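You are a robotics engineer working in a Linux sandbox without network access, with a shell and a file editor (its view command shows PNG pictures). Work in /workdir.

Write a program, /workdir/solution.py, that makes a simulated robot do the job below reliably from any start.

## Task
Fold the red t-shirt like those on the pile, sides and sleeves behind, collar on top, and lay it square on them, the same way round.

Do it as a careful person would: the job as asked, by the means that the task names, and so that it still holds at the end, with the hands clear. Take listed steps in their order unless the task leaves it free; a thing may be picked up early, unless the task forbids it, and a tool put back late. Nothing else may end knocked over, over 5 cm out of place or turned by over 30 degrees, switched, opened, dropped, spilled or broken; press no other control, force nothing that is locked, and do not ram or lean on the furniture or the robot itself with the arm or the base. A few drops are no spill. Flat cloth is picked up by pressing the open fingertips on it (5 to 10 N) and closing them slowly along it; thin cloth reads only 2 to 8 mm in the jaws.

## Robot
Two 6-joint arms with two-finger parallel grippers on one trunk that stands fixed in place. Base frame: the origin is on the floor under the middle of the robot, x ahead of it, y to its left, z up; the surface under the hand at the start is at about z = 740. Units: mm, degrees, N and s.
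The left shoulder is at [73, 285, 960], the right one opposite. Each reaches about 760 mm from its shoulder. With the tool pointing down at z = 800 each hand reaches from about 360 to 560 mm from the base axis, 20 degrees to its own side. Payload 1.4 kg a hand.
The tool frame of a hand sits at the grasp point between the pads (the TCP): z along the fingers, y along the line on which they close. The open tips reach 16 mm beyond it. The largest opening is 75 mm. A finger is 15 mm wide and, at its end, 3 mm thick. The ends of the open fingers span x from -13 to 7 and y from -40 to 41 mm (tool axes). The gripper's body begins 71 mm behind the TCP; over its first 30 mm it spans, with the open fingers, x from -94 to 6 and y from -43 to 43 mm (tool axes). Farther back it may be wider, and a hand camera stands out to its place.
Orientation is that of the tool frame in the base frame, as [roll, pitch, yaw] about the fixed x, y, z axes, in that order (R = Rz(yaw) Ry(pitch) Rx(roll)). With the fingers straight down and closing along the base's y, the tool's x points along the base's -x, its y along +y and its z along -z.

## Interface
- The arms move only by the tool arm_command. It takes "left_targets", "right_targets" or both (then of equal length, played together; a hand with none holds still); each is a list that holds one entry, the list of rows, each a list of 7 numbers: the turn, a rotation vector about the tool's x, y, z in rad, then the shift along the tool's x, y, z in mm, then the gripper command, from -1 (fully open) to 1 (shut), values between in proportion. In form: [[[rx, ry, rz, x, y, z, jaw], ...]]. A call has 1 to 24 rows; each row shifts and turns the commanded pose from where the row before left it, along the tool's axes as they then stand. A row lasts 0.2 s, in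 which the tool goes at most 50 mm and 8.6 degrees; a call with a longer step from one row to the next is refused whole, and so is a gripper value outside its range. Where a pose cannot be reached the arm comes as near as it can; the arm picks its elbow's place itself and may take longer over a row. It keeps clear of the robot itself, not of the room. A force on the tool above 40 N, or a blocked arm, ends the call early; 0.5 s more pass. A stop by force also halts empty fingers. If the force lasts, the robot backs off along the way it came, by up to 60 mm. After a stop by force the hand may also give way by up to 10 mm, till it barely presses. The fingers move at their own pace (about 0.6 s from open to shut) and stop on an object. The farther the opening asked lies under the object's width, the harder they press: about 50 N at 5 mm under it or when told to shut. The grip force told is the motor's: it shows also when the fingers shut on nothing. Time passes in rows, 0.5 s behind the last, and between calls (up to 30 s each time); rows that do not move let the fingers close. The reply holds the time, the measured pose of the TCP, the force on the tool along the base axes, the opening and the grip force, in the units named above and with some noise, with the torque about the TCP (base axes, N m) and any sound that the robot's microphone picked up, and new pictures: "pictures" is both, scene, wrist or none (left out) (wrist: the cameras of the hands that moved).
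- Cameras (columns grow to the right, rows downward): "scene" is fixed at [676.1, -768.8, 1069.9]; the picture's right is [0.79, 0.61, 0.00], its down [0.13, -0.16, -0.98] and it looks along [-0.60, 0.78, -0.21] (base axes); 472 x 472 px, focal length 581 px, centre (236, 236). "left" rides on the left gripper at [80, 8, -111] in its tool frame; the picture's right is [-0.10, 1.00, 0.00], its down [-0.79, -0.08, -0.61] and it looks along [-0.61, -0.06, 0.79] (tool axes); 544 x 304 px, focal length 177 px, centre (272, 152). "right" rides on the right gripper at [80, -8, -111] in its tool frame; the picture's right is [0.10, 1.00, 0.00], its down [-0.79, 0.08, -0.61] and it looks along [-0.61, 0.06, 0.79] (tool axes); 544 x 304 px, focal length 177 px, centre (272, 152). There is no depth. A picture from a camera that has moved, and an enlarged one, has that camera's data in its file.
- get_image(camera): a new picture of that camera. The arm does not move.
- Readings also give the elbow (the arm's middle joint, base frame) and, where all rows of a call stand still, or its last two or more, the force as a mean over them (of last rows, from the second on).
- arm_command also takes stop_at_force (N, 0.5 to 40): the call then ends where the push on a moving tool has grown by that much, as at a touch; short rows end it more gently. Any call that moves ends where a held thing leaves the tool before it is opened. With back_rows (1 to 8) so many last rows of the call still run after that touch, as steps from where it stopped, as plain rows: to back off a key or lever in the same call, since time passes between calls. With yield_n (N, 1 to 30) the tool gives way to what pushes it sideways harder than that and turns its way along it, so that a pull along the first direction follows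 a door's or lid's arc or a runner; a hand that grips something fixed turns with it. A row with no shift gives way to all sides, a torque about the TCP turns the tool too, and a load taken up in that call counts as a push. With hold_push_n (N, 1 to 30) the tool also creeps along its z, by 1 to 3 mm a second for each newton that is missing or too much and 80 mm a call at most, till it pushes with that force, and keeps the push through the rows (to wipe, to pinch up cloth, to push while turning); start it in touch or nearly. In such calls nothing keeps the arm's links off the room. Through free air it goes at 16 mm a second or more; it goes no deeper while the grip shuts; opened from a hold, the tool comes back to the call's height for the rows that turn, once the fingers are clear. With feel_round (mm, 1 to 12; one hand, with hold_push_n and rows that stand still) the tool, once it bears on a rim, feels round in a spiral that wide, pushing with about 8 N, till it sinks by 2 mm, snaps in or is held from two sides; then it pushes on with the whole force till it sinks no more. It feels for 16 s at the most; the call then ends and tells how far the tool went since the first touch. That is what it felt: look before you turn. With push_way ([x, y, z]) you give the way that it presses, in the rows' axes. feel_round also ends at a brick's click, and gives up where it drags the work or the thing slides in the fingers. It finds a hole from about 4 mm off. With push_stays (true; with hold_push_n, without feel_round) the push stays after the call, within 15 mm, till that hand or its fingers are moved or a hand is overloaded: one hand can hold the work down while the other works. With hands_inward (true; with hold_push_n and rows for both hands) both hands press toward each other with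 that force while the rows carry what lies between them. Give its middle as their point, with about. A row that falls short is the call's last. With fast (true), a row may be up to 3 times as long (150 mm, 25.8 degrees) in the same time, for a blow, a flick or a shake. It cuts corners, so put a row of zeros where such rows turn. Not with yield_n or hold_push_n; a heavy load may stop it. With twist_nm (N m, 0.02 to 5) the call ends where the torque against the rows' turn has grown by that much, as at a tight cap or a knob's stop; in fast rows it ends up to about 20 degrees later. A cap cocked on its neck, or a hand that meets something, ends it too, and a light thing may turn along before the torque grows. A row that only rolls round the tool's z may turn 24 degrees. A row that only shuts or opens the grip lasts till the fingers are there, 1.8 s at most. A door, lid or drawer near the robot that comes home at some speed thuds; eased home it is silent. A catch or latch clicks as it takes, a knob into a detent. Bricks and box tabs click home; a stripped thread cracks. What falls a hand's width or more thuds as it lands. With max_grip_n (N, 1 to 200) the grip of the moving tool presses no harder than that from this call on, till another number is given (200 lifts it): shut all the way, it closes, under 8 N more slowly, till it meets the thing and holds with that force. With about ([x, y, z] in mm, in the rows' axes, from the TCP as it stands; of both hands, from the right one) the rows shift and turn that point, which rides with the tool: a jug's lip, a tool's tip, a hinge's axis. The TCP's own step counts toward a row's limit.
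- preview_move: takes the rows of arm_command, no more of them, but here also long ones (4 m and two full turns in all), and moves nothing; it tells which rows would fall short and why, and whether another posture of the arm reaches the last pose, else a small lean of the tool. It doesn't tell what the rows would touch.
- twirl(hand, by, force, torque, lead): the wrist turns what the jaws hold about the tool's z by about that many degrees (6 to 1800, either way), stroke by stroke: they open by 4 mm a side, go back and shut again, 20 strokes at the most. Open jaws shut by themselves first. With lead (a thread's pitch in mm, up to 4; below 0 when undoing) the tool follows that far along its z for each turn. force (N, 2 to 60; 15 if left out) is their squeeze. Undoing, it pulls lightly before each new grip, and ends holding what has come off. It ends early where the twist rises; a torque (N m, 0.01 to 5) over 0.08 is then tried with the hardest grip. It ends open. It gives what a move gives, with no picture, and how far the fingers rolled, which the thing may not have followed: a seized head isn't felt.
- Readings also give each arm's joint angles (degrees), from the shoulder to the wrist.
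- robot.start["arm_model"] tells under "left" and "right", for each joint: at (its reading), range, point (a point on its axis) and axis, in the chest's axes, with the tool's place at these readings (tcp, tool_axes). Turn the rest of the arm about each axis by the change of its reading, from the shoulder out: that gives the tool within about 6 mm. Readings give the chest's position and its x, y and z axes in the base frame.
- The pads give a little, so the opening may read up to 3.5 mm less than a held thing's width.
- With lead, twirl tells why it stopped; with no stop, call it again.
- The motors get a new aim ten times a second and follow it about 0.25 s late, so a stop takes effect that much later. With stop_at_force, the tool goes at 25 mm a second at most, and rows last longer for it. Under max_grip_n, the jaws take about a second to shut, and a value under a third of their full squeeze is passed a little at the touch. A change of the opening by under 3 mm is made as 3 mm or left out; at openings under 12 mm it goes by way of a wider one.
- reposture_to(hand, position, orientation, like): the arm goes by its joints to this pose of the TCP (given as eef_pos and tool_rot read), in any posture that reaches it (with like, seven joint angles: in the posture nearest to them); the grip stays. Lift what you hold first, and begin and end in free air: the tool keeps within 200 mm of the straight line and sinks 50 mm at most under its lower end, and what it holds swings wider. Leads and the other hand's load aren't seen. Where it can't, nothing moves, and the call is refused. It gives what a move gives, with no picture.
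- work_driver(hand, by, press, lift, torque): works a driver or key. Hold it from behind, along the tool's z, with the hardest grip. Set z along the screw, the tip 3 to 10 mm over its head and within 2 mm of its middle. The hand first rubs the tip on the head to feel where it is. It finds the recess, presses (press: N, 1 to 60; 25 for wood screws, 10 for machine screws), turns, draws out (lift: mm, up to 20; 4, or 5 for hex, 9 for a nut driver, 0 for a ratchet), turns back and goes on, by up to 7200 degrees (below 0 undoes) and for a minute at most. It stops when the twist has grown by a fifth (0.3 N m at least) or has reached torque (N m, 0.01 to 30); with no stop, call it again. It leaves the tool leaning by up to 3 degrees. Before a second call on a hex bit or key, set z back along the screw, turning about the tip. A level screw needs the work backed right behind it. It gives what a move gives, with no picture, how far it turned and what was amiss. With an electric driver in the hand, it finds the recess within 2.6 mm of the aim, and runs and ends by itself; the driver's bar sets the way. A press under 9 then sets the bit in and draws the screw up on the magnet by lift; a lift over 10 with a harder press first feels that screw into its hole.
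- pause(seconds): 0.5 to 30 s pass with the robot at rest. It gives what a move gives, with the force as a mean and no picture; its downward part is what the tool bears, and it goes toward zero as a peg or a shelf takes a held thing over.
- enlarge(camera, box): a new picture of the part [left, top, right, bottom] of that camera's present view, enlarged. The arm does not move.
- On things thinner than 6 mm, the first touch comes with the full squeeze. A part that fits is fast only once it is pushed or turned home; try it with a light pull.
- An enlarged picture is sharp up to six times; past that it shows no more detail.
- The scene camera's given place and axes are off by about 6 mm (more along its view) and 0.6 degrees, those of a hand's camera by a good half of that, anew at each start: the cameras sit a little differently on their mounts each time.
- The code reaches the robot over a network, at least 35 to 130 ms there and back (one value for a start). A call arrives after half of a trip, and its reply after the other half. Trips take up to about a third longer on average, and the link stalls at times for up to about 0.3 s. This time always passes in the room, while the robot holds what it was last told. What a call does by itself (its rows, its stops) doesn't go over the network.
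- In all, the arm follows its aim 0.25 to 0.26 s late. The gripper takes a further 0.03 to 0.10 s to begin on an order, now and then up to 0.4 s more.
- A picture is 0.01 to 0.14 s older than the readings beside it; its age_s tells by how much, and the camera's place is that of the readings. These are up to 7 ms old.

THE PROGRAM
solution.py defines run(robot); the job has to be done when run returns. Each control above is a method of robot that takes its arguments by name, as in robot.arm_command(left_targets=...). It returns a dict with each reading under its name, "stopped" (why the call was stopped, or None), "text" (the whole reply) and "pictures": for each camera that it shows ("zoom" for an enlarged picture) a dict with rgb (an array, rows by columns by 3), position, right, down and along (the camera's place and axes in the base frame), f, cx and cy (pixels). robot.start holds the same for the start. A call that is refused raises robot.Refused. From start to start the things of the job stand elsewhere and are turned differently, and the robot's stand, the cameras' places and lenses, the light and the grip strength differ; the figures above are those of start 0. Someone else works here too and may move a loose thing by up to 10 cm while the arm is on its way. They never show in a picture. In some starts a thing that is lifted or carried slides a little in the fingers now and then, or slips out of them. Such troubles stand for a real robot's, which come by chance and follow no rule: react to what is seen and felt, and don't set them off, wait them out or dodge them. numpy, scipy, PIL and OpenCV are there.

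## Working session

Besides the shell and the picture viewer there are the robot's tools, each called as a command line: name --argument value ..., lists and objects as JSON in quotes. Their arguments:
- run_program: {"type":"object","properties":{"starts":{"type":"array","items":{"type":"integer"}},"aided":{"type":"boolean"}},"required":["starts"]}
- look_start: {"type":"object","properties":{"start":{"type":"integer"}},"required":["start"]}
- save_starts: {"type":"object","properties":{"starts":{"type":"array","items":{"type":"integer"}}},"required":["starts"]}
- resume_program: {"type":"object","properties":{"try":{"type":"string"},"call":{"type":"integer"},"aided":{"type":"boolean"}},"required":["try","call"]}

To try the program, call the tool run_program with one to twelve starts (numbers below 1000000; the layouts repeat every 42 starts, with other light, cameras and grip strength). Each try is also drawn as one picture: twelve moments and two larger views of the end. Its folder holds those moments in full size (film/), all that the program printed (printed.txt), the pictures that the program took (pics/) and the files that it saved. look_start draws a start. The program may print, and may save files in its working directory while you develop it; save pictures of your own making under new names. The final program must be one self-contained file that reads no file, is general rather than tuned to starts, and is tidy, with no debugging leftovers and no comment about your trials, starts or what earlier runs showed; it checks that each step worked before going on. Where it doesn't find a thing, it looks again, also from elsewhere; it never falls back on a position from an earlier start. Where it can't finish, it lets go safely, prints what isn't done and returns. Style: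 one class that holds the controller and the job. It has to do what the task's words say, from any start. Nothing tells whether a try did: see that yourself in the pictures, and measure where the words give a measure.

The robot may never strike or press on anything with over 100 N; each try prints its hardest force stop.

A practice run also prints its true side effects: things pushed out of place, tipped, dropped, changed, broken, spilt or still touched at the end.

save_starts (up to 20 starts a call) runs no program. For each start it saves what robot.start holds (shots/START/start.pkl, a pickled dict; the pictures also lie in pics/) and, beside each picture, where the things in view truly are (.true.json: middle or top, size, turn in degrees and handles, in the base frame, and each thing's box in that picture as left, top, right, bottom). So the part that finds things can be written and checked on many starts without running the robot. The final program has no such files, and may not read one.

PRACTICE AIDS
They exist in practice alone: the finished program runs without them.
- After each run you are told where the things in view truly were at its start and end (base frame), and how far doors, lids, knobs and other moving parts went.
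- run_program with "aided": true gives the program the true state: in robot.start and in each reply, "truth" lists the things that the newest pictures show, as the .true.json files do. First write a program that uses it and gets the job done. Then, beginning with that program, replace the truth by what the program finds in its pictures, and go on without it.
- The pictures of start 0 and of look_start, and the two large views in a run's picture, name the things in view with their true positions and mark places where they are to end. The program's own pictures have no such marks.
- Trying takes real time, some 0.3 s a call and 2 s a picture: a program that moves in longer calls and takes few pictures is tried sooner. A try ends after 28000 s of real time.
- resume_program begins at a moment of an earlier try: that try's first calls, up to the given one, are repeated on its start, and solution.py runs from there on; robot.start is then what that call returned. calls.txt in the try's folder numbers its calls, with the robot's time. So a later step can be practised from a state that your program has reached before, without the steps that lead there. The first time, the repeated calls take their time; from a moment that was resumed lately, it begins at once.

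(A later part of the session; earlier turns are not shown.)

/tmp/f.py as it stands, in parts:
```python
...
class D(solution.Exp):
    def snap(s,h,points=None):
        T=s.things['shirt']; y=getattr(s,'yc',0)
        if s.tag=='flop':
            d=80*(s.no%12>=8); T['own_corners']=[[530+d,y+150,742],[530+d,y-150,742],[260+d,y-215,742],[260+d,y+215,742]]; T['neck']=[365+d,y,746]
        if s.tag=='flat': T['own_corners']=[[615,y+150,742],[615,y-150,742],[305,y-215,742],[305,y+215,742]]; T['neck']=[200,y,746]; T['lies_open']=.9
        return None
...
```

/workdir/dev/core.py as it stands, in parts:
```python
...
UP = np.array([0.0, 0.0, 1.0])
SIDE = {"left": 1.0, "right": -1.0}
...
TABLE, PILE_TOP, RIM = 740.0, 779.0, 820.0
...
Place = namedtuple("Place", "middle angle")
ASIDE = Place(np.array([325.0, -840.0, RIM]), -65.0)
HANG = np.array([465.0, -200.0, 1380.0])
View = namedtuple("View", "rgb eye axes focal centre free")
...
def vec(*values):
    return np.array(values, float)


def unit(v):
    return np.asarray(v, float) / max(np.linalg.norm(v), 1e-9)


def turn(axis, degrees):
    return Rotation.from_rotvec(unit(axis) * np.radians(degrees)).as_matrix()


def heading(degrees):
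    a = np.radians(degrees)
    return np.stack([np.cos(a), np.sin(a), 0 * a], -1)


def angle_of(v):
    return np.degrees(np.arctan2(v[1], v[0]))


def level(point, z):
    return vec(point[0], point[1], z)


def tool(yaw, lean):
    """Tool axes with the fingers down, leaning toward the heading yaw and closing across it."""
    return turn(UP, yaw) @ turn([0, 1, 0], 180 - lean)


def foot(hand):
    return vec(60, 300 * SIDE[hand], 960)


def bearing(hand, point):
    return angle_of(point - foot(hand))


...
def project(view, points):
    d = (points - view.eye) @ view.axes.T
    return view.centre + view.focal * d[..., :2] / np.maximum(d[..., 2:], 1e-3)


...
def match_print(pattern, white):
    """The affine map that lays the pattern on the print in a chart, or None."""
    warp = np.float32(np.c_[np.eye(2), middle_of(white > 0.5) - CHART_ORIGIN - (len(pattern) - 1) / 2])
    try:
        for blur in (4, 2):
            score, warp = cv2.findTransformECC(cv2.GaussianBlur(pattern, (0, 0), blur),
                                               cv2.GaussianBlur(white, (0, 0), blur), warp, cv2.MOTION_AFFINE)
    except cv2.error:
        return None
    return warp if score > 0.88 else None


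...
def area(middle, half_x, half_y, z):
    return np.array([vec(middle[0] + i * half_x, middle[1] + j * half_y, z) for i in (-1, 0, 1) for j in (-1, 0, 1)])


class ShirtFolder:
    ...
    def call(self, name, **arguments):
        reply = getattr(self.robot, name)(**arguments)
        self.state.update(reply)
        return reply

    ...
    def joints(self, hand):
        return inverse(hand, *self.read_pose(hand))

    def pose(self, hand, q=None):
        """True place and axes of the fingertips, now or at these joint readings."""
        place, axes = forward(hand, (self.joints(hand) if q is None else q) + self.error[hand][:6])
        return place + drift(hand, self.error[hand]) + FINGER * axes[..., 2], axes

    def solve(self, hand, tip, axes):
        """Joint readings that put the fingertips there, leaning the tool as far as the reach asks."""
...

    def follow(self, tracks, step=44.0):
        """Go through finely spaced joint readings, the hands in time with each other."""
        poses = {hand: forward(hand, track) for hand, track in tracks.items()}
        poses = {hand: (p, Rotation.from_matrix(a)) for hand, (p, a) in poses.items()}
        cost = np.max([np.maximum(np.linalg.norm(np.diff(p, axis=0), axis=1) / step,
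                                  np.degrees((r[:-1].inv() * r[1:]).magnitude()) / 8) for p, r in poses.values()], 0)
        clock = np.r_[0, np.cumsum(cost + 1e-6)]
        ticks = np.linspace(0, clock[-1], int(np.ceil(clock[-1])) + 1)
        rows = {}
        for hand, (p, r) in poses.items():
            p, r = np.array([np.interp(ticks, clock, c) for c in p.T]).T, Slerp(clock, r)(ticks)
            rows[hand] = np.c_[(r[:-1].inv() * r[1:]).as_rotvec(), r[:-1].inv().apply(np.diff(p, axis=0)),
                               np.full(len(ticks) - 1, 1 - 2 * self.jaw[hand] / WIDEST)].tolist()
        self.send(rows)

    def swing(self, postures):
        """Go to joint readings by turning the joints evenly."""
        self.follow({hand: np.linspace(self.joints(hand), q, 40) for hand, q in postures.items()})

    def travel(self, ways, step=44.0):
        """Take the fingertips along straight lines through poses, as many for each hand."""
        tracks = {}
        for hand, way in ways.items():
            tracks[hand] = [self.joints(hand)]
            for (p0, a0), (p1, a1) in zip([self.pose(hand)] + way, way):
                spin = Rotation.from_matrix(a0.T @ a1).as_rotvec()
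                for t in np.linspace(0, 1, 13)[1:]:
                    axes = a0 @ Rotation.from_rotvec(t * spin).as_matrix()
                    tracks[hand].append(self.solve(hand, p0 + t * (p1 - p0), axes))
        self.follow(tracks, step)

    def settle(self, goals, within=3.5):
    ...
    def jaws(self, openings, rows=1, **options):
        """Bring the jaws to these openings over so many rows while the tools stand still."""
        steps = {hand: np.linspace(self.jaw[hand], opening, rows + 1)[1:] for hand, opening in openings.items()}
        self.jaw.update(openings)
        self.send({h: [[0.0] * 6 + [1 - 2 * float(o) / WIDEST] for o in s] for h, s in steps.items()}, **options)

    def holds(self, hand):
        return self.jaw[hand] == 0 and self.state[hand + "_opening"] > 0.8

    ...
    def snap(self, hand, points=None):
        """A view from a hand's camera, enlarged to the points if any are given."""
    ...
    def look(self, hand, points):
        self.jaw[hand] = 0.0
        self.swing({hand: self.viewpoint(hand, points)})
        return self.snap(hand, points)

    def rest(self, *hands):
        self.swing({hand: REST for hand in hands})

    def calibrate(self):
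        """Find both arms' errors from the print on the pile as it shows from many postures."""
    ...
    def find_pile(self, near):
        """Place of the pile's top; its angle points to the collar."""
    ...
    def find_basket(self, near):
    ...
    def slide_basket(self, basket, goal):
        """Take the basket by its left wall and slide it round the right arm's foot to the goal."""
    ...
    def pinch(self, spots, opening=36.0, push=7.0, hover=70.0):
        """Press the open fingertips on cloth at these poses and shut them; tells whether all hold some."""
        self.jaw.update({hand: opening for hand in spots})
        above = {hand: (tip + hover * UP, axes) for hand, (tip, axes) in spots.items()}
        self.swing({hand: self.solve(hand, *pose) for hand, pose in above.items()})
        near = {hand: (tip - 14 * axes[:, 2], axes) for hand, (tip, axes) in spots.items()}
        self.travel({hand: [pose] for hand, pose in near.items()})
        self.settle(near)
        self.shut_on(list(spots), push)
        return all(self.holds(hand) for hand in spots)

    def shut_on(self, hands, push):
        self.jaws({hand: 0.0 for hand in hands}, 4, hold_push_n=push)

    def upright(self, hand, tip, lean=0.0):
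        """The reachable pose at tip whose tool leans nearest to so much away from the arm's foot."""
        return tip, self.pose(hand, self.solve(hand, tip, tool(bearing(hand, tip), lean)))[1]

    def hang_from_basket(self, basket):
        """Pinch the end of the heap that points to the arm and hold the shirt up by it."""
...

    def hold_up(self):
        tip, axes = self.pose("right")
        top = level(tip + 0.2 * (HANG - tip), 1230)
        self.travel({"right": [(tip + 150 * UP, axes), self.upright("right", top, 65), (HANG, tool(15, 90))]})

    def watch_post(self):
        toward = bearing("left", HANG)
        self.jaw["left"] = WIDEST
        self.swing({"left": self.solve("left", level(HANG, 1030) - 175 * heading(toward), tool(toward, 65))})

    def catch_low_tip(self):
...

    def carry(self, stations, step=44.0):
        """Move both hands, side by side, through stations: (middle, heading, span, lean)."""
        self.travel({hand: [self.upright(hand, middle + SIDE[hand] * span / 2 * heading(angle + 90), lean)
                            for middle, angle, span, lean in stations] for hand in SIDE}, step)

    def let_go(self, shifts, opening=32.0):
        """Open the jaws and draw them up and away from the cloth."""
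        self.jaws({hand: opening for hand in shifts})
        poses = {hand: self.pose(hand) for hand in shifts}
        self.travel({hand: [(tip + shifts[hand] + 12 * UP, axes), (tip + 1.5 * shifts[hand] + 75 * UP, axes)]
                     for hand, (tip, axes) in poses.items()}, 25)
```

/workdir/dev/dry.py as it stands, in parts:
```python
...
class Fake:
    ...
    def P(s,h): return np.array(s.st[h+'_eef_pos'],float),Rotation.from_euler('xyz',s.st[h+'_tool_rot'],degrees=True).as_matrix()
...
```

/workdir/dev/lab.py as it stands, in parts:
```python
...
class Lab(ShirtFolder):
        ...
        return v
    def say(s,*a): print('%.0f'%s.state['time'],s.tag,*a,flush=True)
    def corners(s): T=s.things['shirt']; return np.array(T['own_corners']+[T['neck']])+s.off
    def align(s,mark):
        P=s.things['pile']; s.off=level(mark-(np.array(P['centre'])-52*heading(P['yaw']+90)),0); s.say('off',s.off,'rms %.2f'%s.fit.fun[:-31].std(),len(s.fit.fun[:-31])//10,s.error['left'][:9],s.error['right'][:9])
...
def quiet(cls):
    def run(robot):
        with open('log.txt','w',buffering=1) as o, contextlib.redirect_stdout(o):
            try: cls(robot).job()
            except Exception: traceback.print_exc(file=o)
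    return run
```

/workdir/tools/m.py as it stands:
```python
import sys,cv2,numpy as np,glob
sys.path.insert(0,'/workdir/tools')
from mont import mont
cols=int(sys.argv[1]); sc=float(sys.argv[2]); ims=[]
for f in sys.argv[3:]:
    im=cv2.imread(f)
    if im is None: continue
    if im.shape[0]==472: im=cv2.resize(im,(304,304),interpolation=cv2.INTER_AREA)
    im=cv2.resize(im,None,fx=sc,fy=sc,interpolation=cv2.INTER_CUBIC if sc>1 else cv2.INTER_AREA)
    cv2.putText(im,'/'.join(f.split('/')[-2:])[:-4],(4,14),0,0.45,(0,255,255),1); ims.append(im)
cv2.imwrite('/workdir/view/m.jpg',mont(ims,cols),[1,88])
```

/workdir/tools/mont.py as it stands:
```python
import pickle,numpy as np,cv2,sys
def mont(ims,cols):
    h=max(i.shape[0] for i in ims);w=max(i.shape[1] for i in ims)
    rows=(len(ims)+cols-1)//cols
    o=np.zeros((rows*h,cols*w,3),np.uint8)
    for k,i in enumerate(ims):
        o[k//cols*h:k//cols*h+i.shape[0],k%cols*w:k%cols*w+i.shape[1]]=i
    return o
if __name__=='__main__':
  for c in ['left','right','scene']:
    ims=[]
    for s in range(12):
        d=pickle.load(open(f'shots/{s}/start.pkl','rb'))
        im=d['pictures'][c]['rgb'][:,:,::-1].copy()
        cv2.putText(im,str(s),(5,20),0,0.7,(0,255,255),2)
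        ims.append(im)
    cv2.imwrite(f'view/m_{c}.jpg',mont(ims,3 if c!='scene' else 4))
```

View /workdir/view/m.jpg

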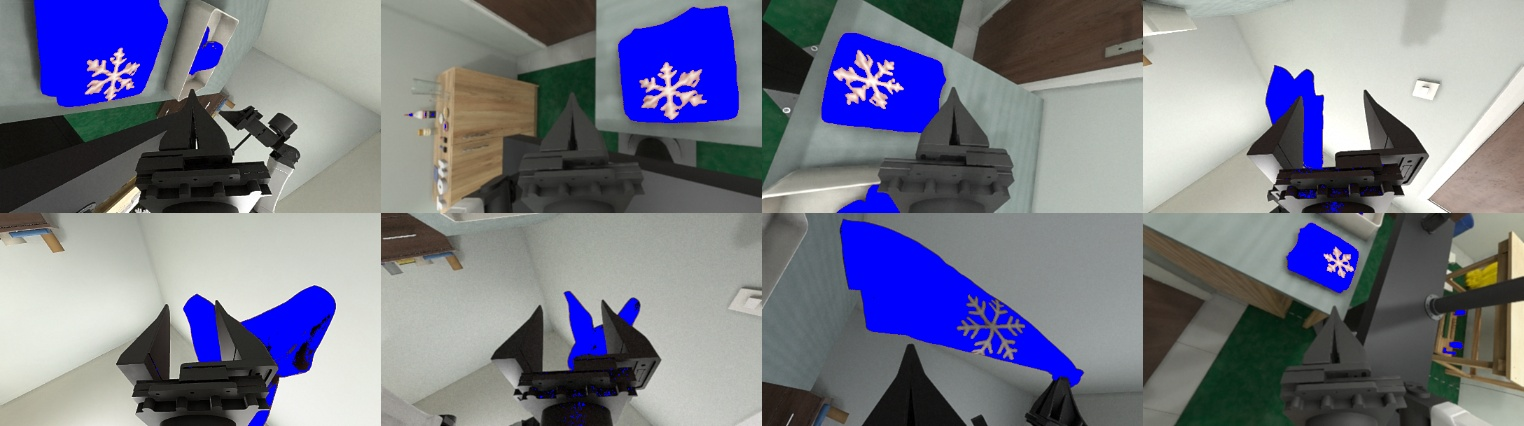

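```bash
cd /workdir; python3 - <<'E'
p='/workdir/dev/core.py'; s=open(p).read()
s=s.replace('''    def follow(self, tracks, step=44.0):''','''    def follow(self, tracks, step=44.0, gently=False):''')
s=s.replace('''        ticks = np.linspace(0, clock[-1], int(np.ceil(clock[-1])) + 1)
''','''        share = np.linspace(0, 1, int(np.ceil(clock[-1] * (1.6 if gently else 1))) + 1)
        ticks = clock[-1] * ((1 - np.cos(np.pi * share)) / 2 if gently else share)
''')
s=s.replace('''    def swing(self, postures):
        """Go to joint readings by turning the joints evenly."""
        self.follow({hand: np.linspace(self.joints(hand), q, 40) for hand, q in postures.items()})

    def travel(self, ways, step=44.0):''','''    def swing(self, postures, **pace):
        """Go to joint readings by turning the joints evenly."""
        self.follow({hand: np.linspace(self.joints(hand), q, 40) for hand, q in postures.items()}, **pace)

    def travel(self, ways, step=44.0, gently=False):''')
s=s.replace("        self.follow(tracks, step)\n","        self.follow(tracks, step, gently)\n")
s=s.replace('''        self.shut_on(list(spots), push)
        return all''','''        self.shut_on(list(spots), push)
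        self.travel({hand: [(self.pose(hand)[0] + 28 * UP, self.pose(hand)[1])] for hand in spots})
        return all''')
a=s.index('    def hold_up'); b=s.index('    def watch_post')
s=s[:a]+'''    def hold_up(self):
        """Lift the shirt clear of the basket and bring it to hang in front of the left arm."""
        tip, axes = self.pose("right")
        base, toward = level(foot("right"), 0), bearing("right", tip)
        way = [self.upright("right", base + r * heading(toward + a) + z * UP, lean)
               for r, a, z, lean in ((550, 8, 1200, 65), (500, 18, 1350, 90))]
        self.travel({"right": [(level(tip, 940), axes)] + way})
        self.swing({"right": self.solve("right", HANG, tool(15, 90))}, gently=True)

'''+s[b:]
s=s.replace('''    def carry(self, stations, step=44.0):''','''    def carry(self, stations, step=44.0, gently=False):''').replace("for hand in SIDE}, step)","for hand in SIDE}, step, gently)")
open(p,'w').write(s)
p='/workdir/dev/lab.py'; s=open(p).read()
s=s.replace("    def say(","""    def scene(s,points):
        if s.dry: return
        p=s.robot.start['pictures']['scene']; v=View(p['rgb'],vec(*p['position']),np.array([p[k] for k in('right','down','along')]),p['f'],vec(p['cx'],p['cy']),None)
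        uv=project(v,points); box=np.r_[np.clip(uv.min(0)-10,0,440),np.clip(uv.max(0)+10,30,472)]
        z=s.call('enlarge',camera='scene',box=[int(b) for b in box])['pictures']['zoom']; s.np+=1; cv2.imwrite(f'{s.np:02d}_{s.tag}_scene.png',z['rgb'][...,::-1])
    def say(""")
open(p,'w').write(s)
E
cat > solution.py <<'E'
import sys; sys.path.insert(0,'/workdir/dev')
from lab import *
class Exp(Lab):
    def top(s,tag):
        s.tag=tag; s.look('right',area((420,s.yc+15),215,215,TABLE)); T=s.things['shirt']; s.say('open',T['lies_open'],s.corners().round().astype(int).tolist())
    def reach_x(s,y,z):
        x=700
        while True:
            try: s.upright('left',vec(x,y,z),80); return x
            except Setback: x-=5
    def lay(s,span,hang,x0,x1,y0):
        ang=np.degrees(np.arctan2(y0-s.yc,x0-x1)); P=lambda f,z: vec(x0+f*(x1-x0),y0+f*(s.yc-y0),TABLE+z)
        s.say('lay',x0,x1,y0,ang)
        s.carry([(P(0,hang+60),ang,span,80),(P(0,hang-10),ang,span,70),(P(.47,hang*.45),ang,span,45),(P(.87,38),ang,span,20),(P(1,20),ang,span,15)])
        s.let_go({h:vec(-8,0,0) for h in SIDE})
    def lay_away(s,span,hang,end,ang,drop):
        run=(end[0]-195)/heading(ang)[0]; P=lambda f,z: level(end-(1-f)*run*heading(ang),TABLE+z)
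        s.carry([(P(0,hang+45),ang,span,45)],gently=True); s.say('ready',s.pose('left')[0],s.pose('right')[0],s.corners().round().astype(int).tolist()); s.snap('left'); s.snap('right')
        s.carry([(P(.07,hang-10),ang,span,45),(P(.55,hang*.5),ang,span,35),(P(.88,drop+25),ang,span,25),(P(1,drop),ang,span,20)],38)
        s.say('laid',s.pose('left')[0]-P(1,drop)-span/2*heading(ang+90),s.pose('right')[0]-P(1,drop)+span/2*heading(ang+90))
        s.jaws({h:44. for h in SIDE}); s.travel({h:[(s.pose(h)[0]+12*SIDE[h]*heading(ang+90)+35*UP,s.pose(h)[1])] for h in SIDE}); s.travel({h:[s.upright(h,s.pose(h)[0]+vec(-30,0,70),30)] for h in SIDE})
    def fold(s,g,m,R0,R1,op,tag,z=3):
        s.tag=tag; g=level(g,TABLE+z); m=level(m,TABLE+z); R0=s.pose('right',s.solve('right',g+10*UP,R0))[1]
        ok=s.pinch({'right':(g,R0)},op,hover=60); d=np.linalg.norm(m-g)/2
        Rs=Slerp([0,1],Rotation.from_matrix([R0,R1@R0]))
        ws=[(g+(m-g)*(1-np.cos(np.pi*t))/2+UP*(d*0.75*np.sin(np.pi*t)+14*t),Rs(t).as_matrix()) for t in (.25,.5,.75,1)]
        s.travel({'right':ws},35); s.say('placed',s.pose('right')[0]-m); s.snap('left',area((420,s.yc),215,215,TABLE)); s.let_go({'right':8*unit(m-g)},28); s.snap('left',area((420,s.yc),215,215,TABLE))
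    def both(s,G,yaw,op,push=7.):
        spots={h:(G[h],s.pose(h,s.solve(h,G[h]+10*UP,tool(bearing(h,G[h]) if yaw[h] is None else yaw[h],0)))[1]) for h in SIDE}
        return s.pinch(spots,op,push)
    def catch(s,i):
        for n in range(4):
            s.call('pause',seconds=0.6); s.snap('left'); c=s.corners(); s.say((c-s.pose('right')[0]).round().astype(int).tolist())
            if n and np.linalg.norm(c[i]-was)<5: break
            was=c[i]
        tip=c[i]; radial=angle_of(s.pose('right')[0]-tip); b=bearing('left',tip); axes=tool(b+np.clip((radial-b+180)%360-180,-15,15),90)
        s.travel({'left':[(tip-105*axes[:,2]-10*UP,axes)]}); s.snap('left'); tip=s.corners()[i]; s.jaw['left']=56.
        s.travel({'left':[(tip-30*axes[:,2]-20*UP,axes),(tip+20*axes[:,2]+16*UP,axes)]}); s.snap('left'); s.say('tip',(s.corners()[i]-s.pose('left')[0])@axes)
        s.jaws({'left':0.}); s.say('caught',s.state['left_opening']); return s.holds('left')
    def job(s):
        k=s.no%12; path='HHHHHHHDDDSS'[k]
        mark=s.calibrate(); s.align(mark)
        s.tag='pile'; pile=s.find_pile(mark+vec(50,0,0)); P=s.things['pile']; s.say(pile.middle-P['centre']-s.off,pile.angle-P['yaw']-90); s.rest('left')
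        s.tag='basket'; home=s.find_basket(Place(vec(420,-310,RIM),0)); B=s.things['basket']; s.say(home.middle-B['centre']-s.off,(home.angle-B['yaw']+90)%180-90)
        s.slide_basket(home,ASIDE)
        s.tag='aside'; basket=s.find_basket(ASIDE); B=s.things['basket']; s.say(B['centre'],B['yaw'],basket.middle-B['centre']-s.off,(basket.angle-B['yaw']+90)%180-90)
        s.tag='heap'; s.watch_post()
        for i in range(2):
            if s.hang_from_basket(basket): break
            s.let_go({'right':vec(0,0,40)})
        s.hold_up(); s.tag='hang'
        for i in range(2):
            if s.catch(0 if path=='D' else 3): break
            s.watch_post()
        else: return
        span=np.linalg.norm(s.pose('left')[0]-s.pose('right')[0])+8; s.say('span',span)
        s.yc=yc=max(pile.middle[1]-345,-400); s.tag='lay1'
        s.carry([(vec(420,yc+60,1200),0,span,75)]); s.snap('left'); s.snap('right')
        watch=s.solve('left',vec(400,0,1000),tool(-70,20))
        def park(tag): s.jaw['left']=0; s.swing({'left':watch}); s.top(tag)
        if path=='S': s.lay(span,290,560,275,yc+10)
        elif path=='H': s.lay_away(span,290,vec(535,yc,0),0,50)
        else: s.lay_away(span,275,vec(585,-150,0)-span/2*heading(77),-13,60)
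        park('first'); C=s.corners(); s.tag='regrip'
        if path=='H':
            v=unit(level(C[0]-C[1],0)); u=np.cross(v,UP)
            G={'left':level(C[0]-9*v+12*u,TABLE+3),'right':level(C[1]+9*v+12*u,TABLE+3)}
            if min(G[h][0] for h in SIDE)<208 or np.linalg.norm(G['left']-level(foot('left'),TABLE))>650: return
            s.both(G,{'left':-80,'right':-80} if k%2 else {'left':-50,'right':-30},34)
            span=np.linalg.norm(s.pose('left')[0]-s.pose('right')[0])+4; mid=(G['left']+G['right'])/2; s.tag='lay2'
            for ang in range(4,30):
                end=vec(218,yc-8,0)+412*heading(ang)
                if np.linalg.norm((end+span/2*heading(ang+90)-foot('left'))[:2])<708: break
            s.say('axis',ang,end); s.carry([(level(mid+vec(40,0,0),TABLE+200),0,span,25),(level(mid+vec(60,0,0),TABLE+450),0,span,45)])
            s.lay_away(span,412,end,ang,58)
        else:
            v=unit(level(C[3]-C[2],0)); u=np.cross(v,UP); t=122 if path=='D' else (100,165)[k%2]
            if path=='D': u=-u*np.sign(u@(C[4]-C[0]))*-1
            inset=np.interp(t,[56,137,222],[0,33,110])+10
            G={h:level(C[4]+SIDE[h]*t*v+(6-inset)*u,TABLE+(5 if t==100 else 3)) for h in SIDE}; s.say(G)
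            if min(G[h][0] for h in SIDE)<208 or np.linalg.norm(G['left']-level(foot('left'),TABLE))>670: return
            s.both(G,{'left':None,'right':-60},34); span=np.linalg.norm(s.pose('left')[0]-s.pose('right')[0])+4; mid=(G['left']+G['right'])/2; hang=425-inset; s.tag='lay2'
            s.carry([(level(mid+vec(30,0,0),TABLE+170),0,span,25),(vec(450,yc+30,TABLE+hang+70),0,span,70)]); s.snap('left'); s.snap('right'); s.say(s.corners().round().astype(int).tolist())
            y0=yc+45; x0=min(s.reach_x(y0+span/2,TABLE+hang+60),660)-12
            s.lay(span,hang,x0,max(x0-hang-15,218),y0)
        park('flat'); s.scene(area((420,yc),215,215,TABLE))
        if s.things['shirt']['lies_open']<0.66: return
        C=s.corners(); hm=level((C[0]+C[1])/2,0); N=level(C[4],0); u=unit(hm-N); v=np.cross(UP,u); ua=angle_of(u); L=(hm-N)@u; s.say('length',L,'axis',ua); O=N-6*u
        HW=86 if k%2 else 80; roll=30 if k%4<2 else 0
        for sg,ih,isl in ((1,0,3),(-1,1,2)):
            def sleeve():
                c=s.corners()[isl]; g=c+16*u-sg*18*v; m=O+130*u+sg*(2*HW-200)*v
                if sg*(c-O)@v>165: s.fold(g,m,tool(ua,0),turn(u,-sg*roll),40,f'sleeve{isl}')
                else: g=O+70*u+sg*135*v; s.fold(g,g+sg*2*(HW-135)*v,tool(ua,0),turn(u,-sg*roll),34,f'shoulder{isl}')
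            def hem():
                c=s.corners()[ih]; g=c-25*u-sg*8*v; m=g+sg*(2*HW-140-sg*(g-O)@v)*v
                s.fold(g,m,tool(ua,0),turn(u,-sg*roll),34,f'hem{ih}')
            for f in ((sleeve,hem) if k%3 else (hem,sleeve)): f()
            s.top(f'side{ih}')
        s.scene(area((420,yc),215,150,TABLE))
        N=level(s.corners()[4],0); w=HW-18; half=k in (0,1,3,4,7,10); pu=heading(pile.angle); A=pile.angle
        if half:
            g=hm-14*u; s.fold(g,N+20*u,tool(ua+(0 if k%2 else -90),0),np.eye(3),56 if k%2 else 34,'hemup',5); s.top('half'); s.scene(area((320,yc),130,130,TABLE))
        G={h:level(N+18*u+SIDE[h]*w*v,TABLE+9) for h in SIDE}
        for h in SIDE: G[h]=G[h]+u*max(0,214-G[h][0])
        s.tag='lift'
        s.pinch({'left':(G['left'],s.upright('left',G['left']+10*UP,25)[1]),'right':(G['right'],tool(ua,0))},36)
        span=np.linalg.norm(s.pose('left')[0]-s.pose('right')[0]); mid=(G['left']+G['right'])/2; inset=(mid-N)@u+6; hang=(hm-level(mid,0))@u-8
        at=lambda a,z,lean: (pile.middle+a*pu+z*UP,A,span,lean); end=114-inset
        if half:
            hang=(L-20)/2+20-inset; end-=6
            s.carry([(mid+50*u+130*UP,ua,span,32),(mid+90*u+(hang+90)*UP,ua,span,40),at(end-hang-5,hang+45,35)],gently=True); s.tag='over'; s.snap('left'); s.snap('right'); s.scene(area(pile.middle,150,150,900)); s.say(s.corners().round().astype(int).tolist())
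            s.carry([at(end-hang,hang-8,32),at(end-hang*.45,hang*.55,32),at(end-20,45,32),at(end,24,32)],30)
        else:
            flap=hang-(end+106)-20
            s.carry([(mid+70*u+170*UP,ua,span,32),(mid+190*u+(hang+70)*UP,ua,span,60),at(-106+flap,hang+50,60)],gently=True); s.tag='over'; s.snap('left'); s.snap('right'); s.scene(area(pile.middle,150,150,900)); s.say(s.corners().round().astype(int).tolist())
            s.carry([at(-106+flap,hang-5,60),at(-125,hang-flap-5,40),at(-80,hang-flap-45,35),at(end-25,45,32),at(end,24,32)],35)
        s.say('set',s.pose('left')[0],s.pose('right')[0])
        s.let_go({h:8*pu for h in SIDE},30); s.tag='end'; s.rest('right'); s.look('left',area(pile.middle,160,150,790)); s.scene(area(pile.middle,150,150,790)); s.say(s.things['shirt'],s.things['pile'])
run=quiet(Exp)
E
python3 - <<'E'
p='/tmp/f.py'; s=open(p).read()
a=s.index("        if s.tag=='flop':"); b=s.index("        return None")
s=s[:a]+"""        k=s.no%12
        if s.tag=='hang': T['own_corners']=[[450,-240,975],[500,-230,1130],[465,-200,1370],[500,-155,975]]
        if s.tag=='first':
            if k>=10: T['own_corners']=[[540,y+150,742],[540,y-150,742],[270,y-215,742],[270,y+215,742]]; T['neck']=[375,y,746]
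            elif k<7: T['own_corners']=[[235,y+150,742],[235,y-150,742],[535,y-215,742],[535,y+215,742]]; T['neck']=[430,y,746]
            else: T['own_corners']=[[585,-150,742],[350,-330,742],[483,-595,742],[280,-220,742]]; T['neck']=[290,-455,746]
        if s.tag=='flat':
            u,v=heading(10),heading(100); N=vec(222,y-8,744); T['own_corners']=[list(N+a*u+b*v) for a,b in((415,150),(415,-150),(105,-220),(105,220))]; T['neck']=list(N); T['lies_open']=.9
"""+s[b:]
open(p,'w').write(s)
E
python3 -W ignore /tmp/f.py 84 85 86 87 88 89 90 91 92 93 94 95 63 | grep -E -A6 "=====|FAKE|Error" | grep -E "=====|FAKE|Error|Setback|axis"
```

```text
===== 84 [362.0, -9.0, 771.0]
===== t 243.4000000000003
===== 85 [361.0, -17.0, 771.0]
FAKE half {'right body': -4}
===== t 246.40000000000026
===== 86 [368.0, 5.0, 771.0]
===== t 219.4000000000002
===== 87 [360.0, -21.0, 771.0]
FAKE half {'right body': -6}
===== t 250.20000000000036
===== 88 [355.0, -13.0, 771.0]
===== t 240.40000000000026
===== 89 [357.0, -35.0, 771.0]
===== t 233.20000000000024
===== 90 [358.0, -30.0, 771.0]
===== t 230.00000000000026
===== 91 [348.0, -7.0, 771.0]
FAKE half {'right body': -3}
===== t 251.20000000000041
===== 92 [346.0, -44.0, 771.0]
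===== t 229.4000000000002
===== 93 [349.0, -31.0, 771.0]
===== t 231.6000000000002
===== 94 [354.0, -7.0, 771.0]
===== t 218.8000000000002
===== 95 [359.0, -45.0, 771.0]
===== t 216.4000000000002
===== 63 [364.0, -70.0, 771.0]
FAKE half {'right body': -11}
===== t 242.40000000000035
```

run_program --starts '[84,85,86,87,88,89,90,91,92,93,94,95]' --aided true

```text
start 84: the program ran to its end; ended at 169 s after 103 calls; force stops 0; side effects: none; picture: runs/013_start84/film.png
truly, at the start (base frame, mm): red t-shirt middle [430.0, -320.0, 776.0], its own corners (two of the hem, then the upper outer ends) [[459.0, -246.0, 745.0], [436.0, -315.0, 745.0], [320.0, -323.0, 745.0], [522.0, -302.0, 745.0]], the middle of its top edge [373.0, -386.0, 749.0], 21% lying open; folded red t-shirt middle [362.0, -8.0, 771.0], turned -94.0 degrees; folded red t-shirt middle [372.0, -10.0, 750.0], turned -97.0 degrees; shirt basket middle [422.0, -313.0, 780.0], turned 155.0 degrees
truly, at the end (base frame, mm): red t-shirt middle [483.0, -354.0, 746.0], its own corners (two of the hem, then the upper outer ends) [[309.0, -201.0, 742.0], [312.0, -511.0, 748.0], [554.0, -592.0, 743.0], [522.0, -127.0, 743.0]], the middle of its top edge [446.0, -363.0, 742.0], 66% lying open; folded red t-shirt middle [362.0, -8.0, 771.0], turned -94.0 degrees; folded red t-shirt middle [372.0, -10.0, 750.0], turned -97.0 degrees

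start 85: the program ran to its end; ended at 184 s after 99 calls; force stops 0; side effects: none; picture: runs/013_start85/film.png
truly, at the start (base frame, mm): red t-shirt middle [413.0, -298.0, 776.0], its own corners (two of the hem, then the upper outer ends) [[394.0, -221.0, 745.0], [415.0, -291.0, 745.0], [326.0, -365.0, 745.0], [479.0, -230.0, 745.0]], the middle of its top edge [406.0, -385.0, 749.0], 20% lying open; folded red t-shirt middle [361.0, -17.0, 771.0], turned -90.0 degrees; folded red t-shirt middle [371.0, -14.0, 750.0], turned -92.0 degrees; shirt basket middle [404.0, -297.0, 780.0], turned -169.0 degrees
truly, at the end (base frame, mm): red t-shirt middle [371.0, -257.0, 754.0], its own corners (two of the hem, then the upper outer ends) [[587.0, -177.0, 764.0], [412.0, -190.0, 757.0], [190.0, -394.0, 721.0], [388.0, -221.0, 741.0]], the middle of its top edge [250.0, -305.0, 741.0], 36% lying open; folded red t-shirt middle [361.0, -17.0, 771.0], turned -90.0 degrees; folded red t-shirt middle [371.0, -14.0, 750.0], turned -92.0 degrees

start 86: the program ran to its end; ended at 172 s after 101 calls; force stops 0; side effects: none; picture: runs/013_start86/film.png
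truly, at the start (base frame, mm): red t-shirt middle [456.0, -306.0, 776.0], its own corners (two of the hem, then the upper outer ends) [[452.0, -226.0, 745.0], [459.0, -299.0, 745.0], [356.0, -353.0, 745.0], [533.0, -252.0, 745.0]], the middle of its top edge [431.0, -390.0, 749.0], 20% lying open; shirt basket middle [446.0, -302.0, 780.0], turned 179.0 degrees; folded red t-shirt middle [368.0, 5.0, 771.0], turned -89.0 degrees; folded red t-shirt middle [378.0, 9.0, 750.0], turned -91.0 degrees
truly, at the end (base frame, mm): red t-shirt middle [495.0, -338.0, 753.0], its own corners (two of the hem, then the upper outer ends) [[617.0, -141.0, 759.0], [637.0, -296.0, 762.0], [445.0, -402.0, 741.0], [361.0, -255.0, 741.0]], the middle of its top edge [347.0, -424.0, 751.0], 49% lying open; folded red t-shirt middle [368.0, 5.0, 771.0], turned -89.0 degrees; folded red t-shirt middle [378.0, 9.0, 750.0], turned -91.0 degrees

start 87: the program ran to its end; ended at 169 s after 103 calls; force stops 0; side effects: none; picture: runs/013_start87/film.png
truly, at the start (base frame, mm): red t-shirt middle [465.0, -320.0, 776.0], its own corners (two of the hem, then the upper outer ends) [[488.0, -244.0, 745.0], [471.0, -314.0, 745.0], [355.0, -331.0, 745.0], [556.0, -295.0, 745.0]], the middle of its top edge [413.0, -390.0, 749.0], 21% lying open; folded red t-shirt middle [360.0, -20.0, 771.0], turned -81.0 degrees; folded red t-shirt middle [371.0, -9.0, 750.0], turned -84.0 degrees; shirt basket middle [457.0, -313.0, 780.0], turned 159.0 degrees
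truly, at the end (base frame, mm): red t-shirt middle [438.0, -498.0, 754.0], its own corners (two of the hem, then the upper outer ends) [[389.0, -511.0, 795.0], [696.0, -482.0, 757.0], [359.0, -487.0, 757.0], [419.0, -411.0, 741.0]], the middle of its top edge [354.0, -551.0, 746.0], 33% lying open; folded red t-shirt middle [360.0, -20.0, 771.0], turned -81.0 degrees; folded red t-shirt middle [371.0, -9.0, 750.0], turned -84.0 degrees

start 88: the program ran to its end; ended at 167 s after 102 calls; force stops 0; side effects: none; picture: runs/013_start88/film.png
truly, at the start (base frame, mm): red t-shirt middle [437.0, -317.0, 776.0], its own corners (two of the hem, then the upper outer ends) [[441.0, -238.0, 745.0], [441.0, -310.0, 745.0], [333.0, -354.0, 745.0], [519.0, -271.0, 745.0]], the middle of its top edge [403.0, -398.0, 749.0], 21% lying open; shirt basket middle [428.0, -313.0, 780.0], turned 173.0 degrees; folded red t-shirt middle [355.0, -13.0, 771.0], turned -96.0 degrees; folded red t-shirt middle [365.0, -16.0, 750.0], turned -99.0 degrees
truly, at the end (base frame, mm): red t-shirt middle [470.0, -372.0, 746.0], its own corners (two of the hem, then the upper outer ends) [[261.0, -247.0, 742.0], [289.0, -550.0, 742.0], [552.0, -566.0, 751.0], [542.0, -121.0, 755.0]], the middle of its top edge [487.0, -344.0, 746.0], 73% lying open; folded red t-shirt middle [355.0, -13.0, 771.0], turned -96.0 degrees; folded red t-shirt middle [365.0, -16.0, 750.0], turned -99.0 degrees

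start 89: the program ran to its end; ended at 270 s after 173 calls; force stops 0; side effects: none; picture: runs/013_start89/film.png
truly, at the start (base frame, mm): red t-shirt middle [416.0, -349.0, 776.0], its own corners (two of the hem, then the upper outer ends) [[393.0, -273.0, 745.0], [418.0, -341.0, 745.0], [332.0, -419.0, 745.0], [478.0, -277.0, 745.0]], the middle of its top edge [413.0, -436.0, 749.0], 21% lying open; folded red t-shirt middle [357.0, -34.0, 771.0], turned -78.0 degrees; folded red t-shirt middle [367.0, -22.0, 750.0], turned -81.0 degrees; shirt basket middle [406.0, -348.0, 780.0], turned -166.0 degrees
truly, at the end (base frame, mm): red t-shirt middle [365.0, -30.0, 797.0], its own corners (two of the hem, then the upper outer ends) [[417.0, 62.0, 787.0], [484.0, -22.0, 783.0], [350.0, -28.0, 801.0], [295.0, -34.0, 814.0]], the middle of its top edge [446.0, -33.0, 814.0], 30% lying open; folded red t-shirt middle [372.0, -30.0, 771.0], turned -90.0 degrees; folded red t-shirt middle [367.0, -22.0, 750.0], turned -81.0 degrees

start 90: the program ran to its end; ended at 283 s after 174 calls; force stops 0; side effects: none; picture: runs/013_start90/film.png
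truly, at the start (base frame, mm): red t-shirt middle [417.0, -299.0, 776.0], its own corners (two of the hem, then the upper outer ends) [[426.0, -220.0, 745.0], [422.0, -292.0, 745.0], [312.0, -331.0, 745.0], [502.0, -257.0, 745.0]], the middle of its top edge [380.0, -378.0, 749.0], 21% lying open; folded red t-shirt middle [358.0, -30.0, 771.0], turned -89.0 degrees; folded red t-shirt middle [368.0, -26.0, 750.0], turned -92.0 degrees; shirt basket middle [408.0, -294.0, 780.0], turned 171.0 degrees
truly, at the end (base frame, mm): red t-shirt middle [363.0, 50.0, 792.0], its own corners (two of the hem, then the upper outer ends) [[420.0, 42.0, 783.0], [484.0, 9.0, 749.0], [370.0, -43.0, 806.0], [304.0, -9.0, 835.0]], the middle of its top edge [391.0, 1.0, 825.0], 25% lying open; folded red t-shirt middle [358.0, -30.0, 771.0], turned -89.0 degrees; folded red t-shirt middle [368.0, -26.0, 750.0], turned -92.0 degrees

start 91: the program ran to its end; ended at 138 s after 84 calls; force stops 0; side effects: none; picture: runs/013_start91/film.png
truly, at the start (base frame, mm): red t-shirt middle [448.0, -340.0, 776.0], its own corners (two of the hem, then the upper outer ends) [[454.0, -261.0, 745.0], [453.0, -333.0, 745.0], [345.0, -376.0, 745.0], [531.0, -295.0, 745.0]], the middle of its top edge [415.0, -421.0, 749.0], 21% lying open; shirt basket middle [439.0, -336.0, 780.0], turned 173.0 degrees; folded red t-shirt middle [348.0, -7.0, 771.0], turned -85.0 degrees; folded red t-shirt middle [360.0, 1.0, 750.0], turned -87.0 degrees
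truly, at the end (base frame, mm): red t-shirt middle [502.0, -353.0, 746.0], its own corners (two of the hem, then the upper outer ends) [[625.0, -142.0, 770.0], [434.0, -302.0, 756.0], [523.0, -607.0, 741.0], [342.0, -189.0, 741.0]], the middle of its top edge [354.0, -442.0, 742.0], 68% lying open; folded red t-shirt middle [348.0, -7.0, 771.0], turned -85.0 degrees; folded red t-shirt middle [360.0, 1.0, 750.0], turned -87.0 degrees

start 92: the program ran to its end; ended at 136 s after 84 calls; force stops 0; side effects: none; picture: runs/013_start92/film.png
truly, at the start (base frame, mm): red t-shirt middle [457.0, -334.0, 776.0], its own corners (two of the hem, then the upper outer ends) [[477.0, -257.0, 745.0], [463.0, -328.0, 745.0], [348.0, -350.0, 745.0], [547.0, -305.0, 745.0]], the middle of its top edge [409.0, -407.0, 749.0], 21% lying open; folded red t-shirt middle [346.0, -44.0, 771.0], turned -93.0 degrees; folded red t-shirt middle [356.0, -44.0, 750.0], turned -95.0 degrees; shirt basket middle [449.0, -328.0, 780.0], turned 162.0 degrees
truly, at the end (base frame, mm): red t-shirt middle [489.0, -358.0, 747.0], its own corners (two of the hem, then the upper outer ends) [[570.0, -132.0, 742.0], [425.0, -307.0, 755.0], [522.0, -611.0, 744.0], [328.0, -195.0, 742.0]], the middle of its top edge [349.0, -451.0, 742.0], 65% lying open; folded red t-shirt middle [346.0, -44.0, 771.0], turned -93.0 degrees; folded red t-shirt middle [356.0, -44.0, 750.0], turned -95.0 degrees; shirt basket middle [329.0, -840.0, 780.0], turned 115.0 degrees

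start 93: the program ran to its end; ended at 132 s after 80 calls; force stops 0; side effects: none; picture: runs/013_start93/film.png
truly, at the start (base frame, mm): red t-shirt middle [454.0, -301.0, 776.0], its own corners (two of the hem, then the upper outer ends) [[435.0, -224.0, 745.0], [456.0, -294.0, 745.0], [367.0, -368.0, 745.0], [519.0, -233.0, 745.0]], the middle of its top edge [447.0, -389.0, 749.0], 21% lying open; folded red t-shirt middle [349.0, -31.0, 771.0], turned -92.0 degrees; folded red t-shirt middle [359.0, -30.0, 750.0], turned -95.0 degrees; shirt basket middle [444.0, -300.0, 780.0], turned -169.0 degrees
truly, at the end (base frame, mm): red t-shirt middle [493.0, -350.0, 744.0], its own corners (two of the hem, then the upper outer ends) [[640.0, -112.0, 748.0], [434.0, -298.0, 758.0], [532.0, -615.0, 744.0], [326.0, -191.0, 741.0]], the middle of its top edge [342.0, -445.0, 742.0], 74% lying open; folded red t-shirt middle [349.0, -31.0, 771.0], turned -92.0 degrees; folded red t-shirt middle [359.0, -30.0, 750.0], turned -95.0 degrees

start 94: the program ran to its end; ended at 165 s after 92 calls; force stops 0; side effects: none; picture: runs/013_start94/film.png
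truly, at the start (base frame, mm): red t-shirt middle [445.0, -310.0, 776.0], its own corners (two of the hem, then the upper outer ends) [[436.0, -231.0, 745.0], [448.0, -303.0, 745.0], [350.0, -365.0, 745.0], [518.0, -251.0, 745.0]], the middle of its top edge [427.0, -396.0, 749.0], 21% lying open; folded red t-shirt middle [354.0, -7.0, 771.0], turned -96.0 degrees; folded red t-shirt middle [364.0, -9.0, 750.0], turned -98.0 degrees; shirt basket middle [435.0, -308.0, 780.0], turned -177.0 degrees
truly, at the end (base frame, mm): red t-shirt middle [391.0, -58.0, 778.0], its own corners (two of the hem, then the upper outer ends) [[331.0, 86.0, 779.0], [434.0, 14.0, 783.0], [224.0, -224.0, 745.0], [510.0, 44.0, 741.0]], the middle of its top edge [458.0, -190.0, 742.0], 48% lying open; folded red t-shirt middle [354.0, -7.0, 771.0], turned -96.0 degrees; folded red t-shirt middle [364.0, -9.0, 750.0], turned -98.0 degrees

start 95: the program ran to its end; ended at 155 s after 92 calls; force stops 0; side effects: none; picture: runs/013_start95/film.png
truly, at the start (base frame, mm): red t-shirt middle [433.0, -331.0, 776.0], its own corners (two of the hem, then the upper outer ends) [[400.0, -259.0, 745.0], [434.0, -323.0, 745.0], [360.0, -413.0, 745.0], [484.0, -252.0, 745.0]], the middle of its top edge [443.0, -418.0, 749.0], 20% lying open; shirt basket middle [423.0, -332.0, 780.0], turned -158.0 degrees; folded red t-shirt middle [359.0, -46.0, 771.0], turned -88.0 degrees; folded red t-shirt middle [369.0, -40.0, 750.0], turned -90.0 degrees
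truly, at the end (base frame, mm): red t-shirt middle [465.0, -217.0, 759.0], its own corners (two of the hem, then the upper outer ends) [[538.0, -145.0, 744.0], [451.0, -264.0, 741.0], [547.0, -229.0, 751.0], [295.0, -194.0, 741.0]], the middle of its top edge [428.0, -189.0, 764.0], 29% lying open; folded red t-shirt middle [359.0, -46.0, 771.0], turned -88.0 degrees; folded red t-shirt middle [369.0, -40.0, 750.0], turned -90.0 degrees; shirt basket middle [320.0, -837.0, 780.0], turned 115.0 degrees
```

```bash
cd /workdir; cat runs/013_start89/log.txt | cut -c1-210; for n in 84 85 86 87 88 90 91 92 93 94 95; do echo == $n; grep -E "stopped|hang (tip|caught|span)|regrip pinch|laid|Setback|Error" runs/013_start$n/log.txt | cut -c1-150; done
```

```text
52 cal off [1.2 7.8 0. ] rms 0.32 12 [-0.3 -0.5 -0.4 -1.  -3.5  4.1 -2.7 -0.2  1.7] [-0.1 -0.2  0.5  2.9  0.  -0.5  1.2 -1.6 -6.7]
56 pile [-3.2 -3.8  8. ] -0.6900672912597656
62 basket [-4.3 -4.3 40. ] -0.759011870875554
79 aside [334.0, -842.0, 780.0] 116.0 [ -2.5 -14.3  40. ] -0.352708596334935
85 heap corner 2 error [-13.2   8.2   1. ]
91 heap before [ 234.3 -786.9  756.1]
98 heap pinch [ 236.7 -792.8  753.9] 8.0 3.4 14.0
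108 hang [[-57, 30, -422], [-42, -30, -266], [4, 7, 5], [63, 1, -415], [-43, -27, -194]]
109 hang [[-50, 20, -423], [-37, -31, -267], [4, 7, 5], [69, 10, -414], [-38, -27, -195]]
111 hang [[-58, 19, -422], [-40, -34, -266], [4, 7, 5], [61, 5, -415], [-41, -29, -194]]
112 hang [[-55, 30, -422], [-41, -30, -266], [4, 7, 5], [65, 4, -414], [-42, -27, -194]]
115 hang tip [ 14.7 -12.2  19.1]
116 hang caught 1.9
116 hang span 409.6674940527146
121 lay1 ready [ 198.1 -171.1 1082.8] [ 197.  -577.8 1071.6] [[200, -207, 839], [197, -509, 812], [201, -580, 1068], [181, -169, 1042], [208, -386, 953]]
124 lay1 laid [-5.4 -0.7  0.6] [-3.  -6.1  1.9]
132 first open 0.67 [[311, -223, 752], [311, -534, 750], [556, -591, 758], [525, -163, 765], [454, -388, 742]]
136 regrip before [ 319.3 -227.7  757.1] [ 323.2 -524.5  757.8]
148 regrip pinch [ 323.9 -234.8  752.9] 8.3 1.4 35.9 [ 324.9 -524.9  745.2] 7.2 2.2 25.4
149 lay2 axis 12 [ 621.  -297.3    0. ]
155 lay2 ready [ 167.9 -256.4 1185.5] [ 227.3 -526.4 1195.9] [[169, -260, 1184], [217, -535, 1185], [201, -556, 868], [165, -273, 830], [221, -425, 774]]
159 lay2 laid [-1.3 -8.8  6.3] [ 0.9 -5.1  6.3]
167 flat open 0.97 [[620, -154, 756], [675, -427, 762], [392, -593, 750], [280, -148, 753], [242, -394, 742]]
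167 flat length 418.50029868567594 axis 14.318486404197337
171 sleeve3 before [ 298.7 -160.4  756. ]
177 sleeve3 pinch [ 298.7 -161.7  744.2] 8.4 0.1 0.3
181 sleeve3 placed [ 5.4  2.3 16.1]
186 hem0 before [ 593.6 -169.5  753.7]
193 hem0 pinch [ 605.7 -167.   745.8] 6.9 0.0 10.2
195 hem0 placed [ 7.8  0.1 23. ]
201 side0 open 0.97 [[621, -153, 755], [675, -426, 762], [392, -593, 751], [277, -144, 750], [242, -394, 742]]
205 sleeve2 before [ 401.4 -571.6  754.2]
212 sleeve2 pinch [ 403.7 -575.1  745.1] 8.0 1.9 26.5
215 sleeve2 placed [ 4.2 -5.2 14.5]
222 hem1 before [ 613.9 -371.6  755. ]
229 hem1 pinch [ 633.2 -373.5  746.4] 7.0 0.0 13.2
232 hem1 placed [ 2.1  1.1 17.8]
237 side1 open 0.75 [[621, -152, 755], [647, -375, 746], [369, -345, 764], [278, -144, 750], [248, -396, 742]]
242 lift before [ 246.2 -316.3  762.4] [ 280.6 -458.3  764.5]
248 lift pinch [ 255.9 -343.7  760.6] 2.2 1.8 55.5 [ 279.9 -457.8  745.7] 8.3 1.7 32.6
257 over [[423, 62, 807], [476, -12, 831], [457, 13, 1110], [342, -14, 1080], [388, -44, 1189]]
261 over set [432.   44.  804.9] [458.3 -67.1 807.1]
270 end {'name': 'red t-shirt', 'centre': [365.0, -30.0, 797.0], 'corners': [[253.0, 71.0, 771.0], [327.0, -157.0, 793.0], [497.0, -103.0, 781.0], [417.0, 62.0, 787.0]], 'top_z': 830.0, 'own_corners': [[417.0, 
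== 84
116 hang tip [17.7 -4.9  0.3]
118 hang caught 2.3
118 hang span 417.43058174293094
126 lay1 laid [-8.1 -1.7  0.5] [-1.7 -4.8  0.5]
149 regrip pinch [ 324.9 -216.6  750.8] 6.8 0.0 38.2 [ 320.3 -503.1  745. ] 8.2 0.0 10.0
159 lay2 laid [-3.  -2.2  1.1] [-2.3  0.2  0.4]
    raise Setback(f"the {hand} hand cannot reach {tip.round()}")
core.Setback: the right hand cannot reach [ 326. -188.  751.]
== 85
125 hang tip [18.9 17.6 -4.8]
128 hang caught 2.3
128 hang span 406.5427638247742
137 lay1 laid [-6.  -2.8 -1.1] [-4.2 -7.8  2.9]
160 regrip pinch [ 528.4 -128.9  750.2] 5.9 2.2 41.6 [ 519.9 -255.5  749.6] 5.6 0.0 13.8
173 lay2 laid [ -5.8 -12.1   4. ] [-1.  -0.9  0.8]
== 86
115 hang tip [17.4 11.  -4.7]
120 hang caught 2.2
120 hang span 421.9087967189037
129 lay1 laid [-7.8 -6.8  7.8] [ -1.8 -12.5   1.5]
148 regrip pinch [562.1 -78.2 747.9] 5.2 1.7 31.0 [ 514.  -198.   747.6] 6.2 3.1 55.2
161 lay2 laid [-0.5 -1.2  0.8] [ 3.3 -8.7  6.4]
== 87
116 hang tip [ 15.3 -20.9   8.7]
118 hang caught 1.9
118 hang span 411.8690284801593
127 lay1 laid [-3.8 -4.6 -0.5] [-0.9 -1.3  4. ]
148 regrip pinch [ 321.4 -226.   750.7] 6.7 0.0 11.7 [ 334.1 -529.7  746.6] 8.1 1.6 54.1
159 lay2 laid [2.5 0.9 1.7] [-5.7 -5.5 -4. ]
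== 88
113 hang tip [17.6 12.7 -3.2]
118 hang caught 2.7
118 hang span 430.4386060811816
126 lay1 laid [-4.2  0.4  1.8] [ 0.5 -8.8  2.8]
148 regrip pinch [ 276.9 -264.8  751. ] 7.6 0.0 10.2 [ 302.8 -537.1  746.4] 8.1 0.0 11.6
157 lay2 laid [-0.2 -0.2  7.3] [-3.8 -2.  -2.3]
    raise Setback(f"the {hand} hand cannot reach {tip.round()}")
core.Setback: the right hand cannot reach [ 451. -484.  752.]
== 90
120 hang tip [ 18.5  -5.3 -14.4]
121 hang caught 3.4
121 hang span 416.95001055345165
130 lay1 laid [-4.4 -9.2  9.6] [-2.4 -4.7 -0.9]
150 regrip pinch [ 327.6 -235.3  749.8] 5.8 1.9 50.4 [ 328.4 -517.1  750.5] 8.1 1.9 50.2
160 lay2 laid [ 0.1 -3.5  6.1] [-1.1 -2.5 -1.6]
== 91
118 hang tip [ 14.7   3.7 -17.1]
119 hang caught 2.2
119 hang span 429.7379800706968
128 lay1 laid [-8.1 -6.5 -4.6] [-4.2 -4.8  4. ]
== 92
112 hang tip [ 15.3   2.  -17.5]
118 hang caught 2.6
118 hang span 418.2294727651744
127 lay1 laid [-4.  -0.4  3.7] [-1.4 -8.5  5.5]
== 93
112 hang tip [ 14.8   1.3 -19.3]
114 hang caught 2.2
114 hang span 417.1918033089621
122 lay1 laid [-4.9 -5.3  5.2] [-4.7 -5.1  0.1]
== 94
116 hang tip [ 13.2 -10.9   1.2]
118 hang caught 23.2
118 hang span 417.6145426293869
145 regrip pinch [ 523.4 -104.3  749.6] 6.0 0.0 39.5 [ 375.8 -239.1  738.9] 7.8 0.0 44.2
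== 95
108 hang tip [14.  -2.9  7. ]
109 hang caught 2.4
109 hang span 418.9218409183349
137 regrip pinch [ 365.2 -253.   752. ] 6.3 2.2 46.6 [ 350.2 -571.1  745.5] 7.3 0.0 10.2
```

```bash
cd /workdir; python3 tools/m.py 4 0.75 runs/013_start*/*_first.png
```

```text
(no output)
```

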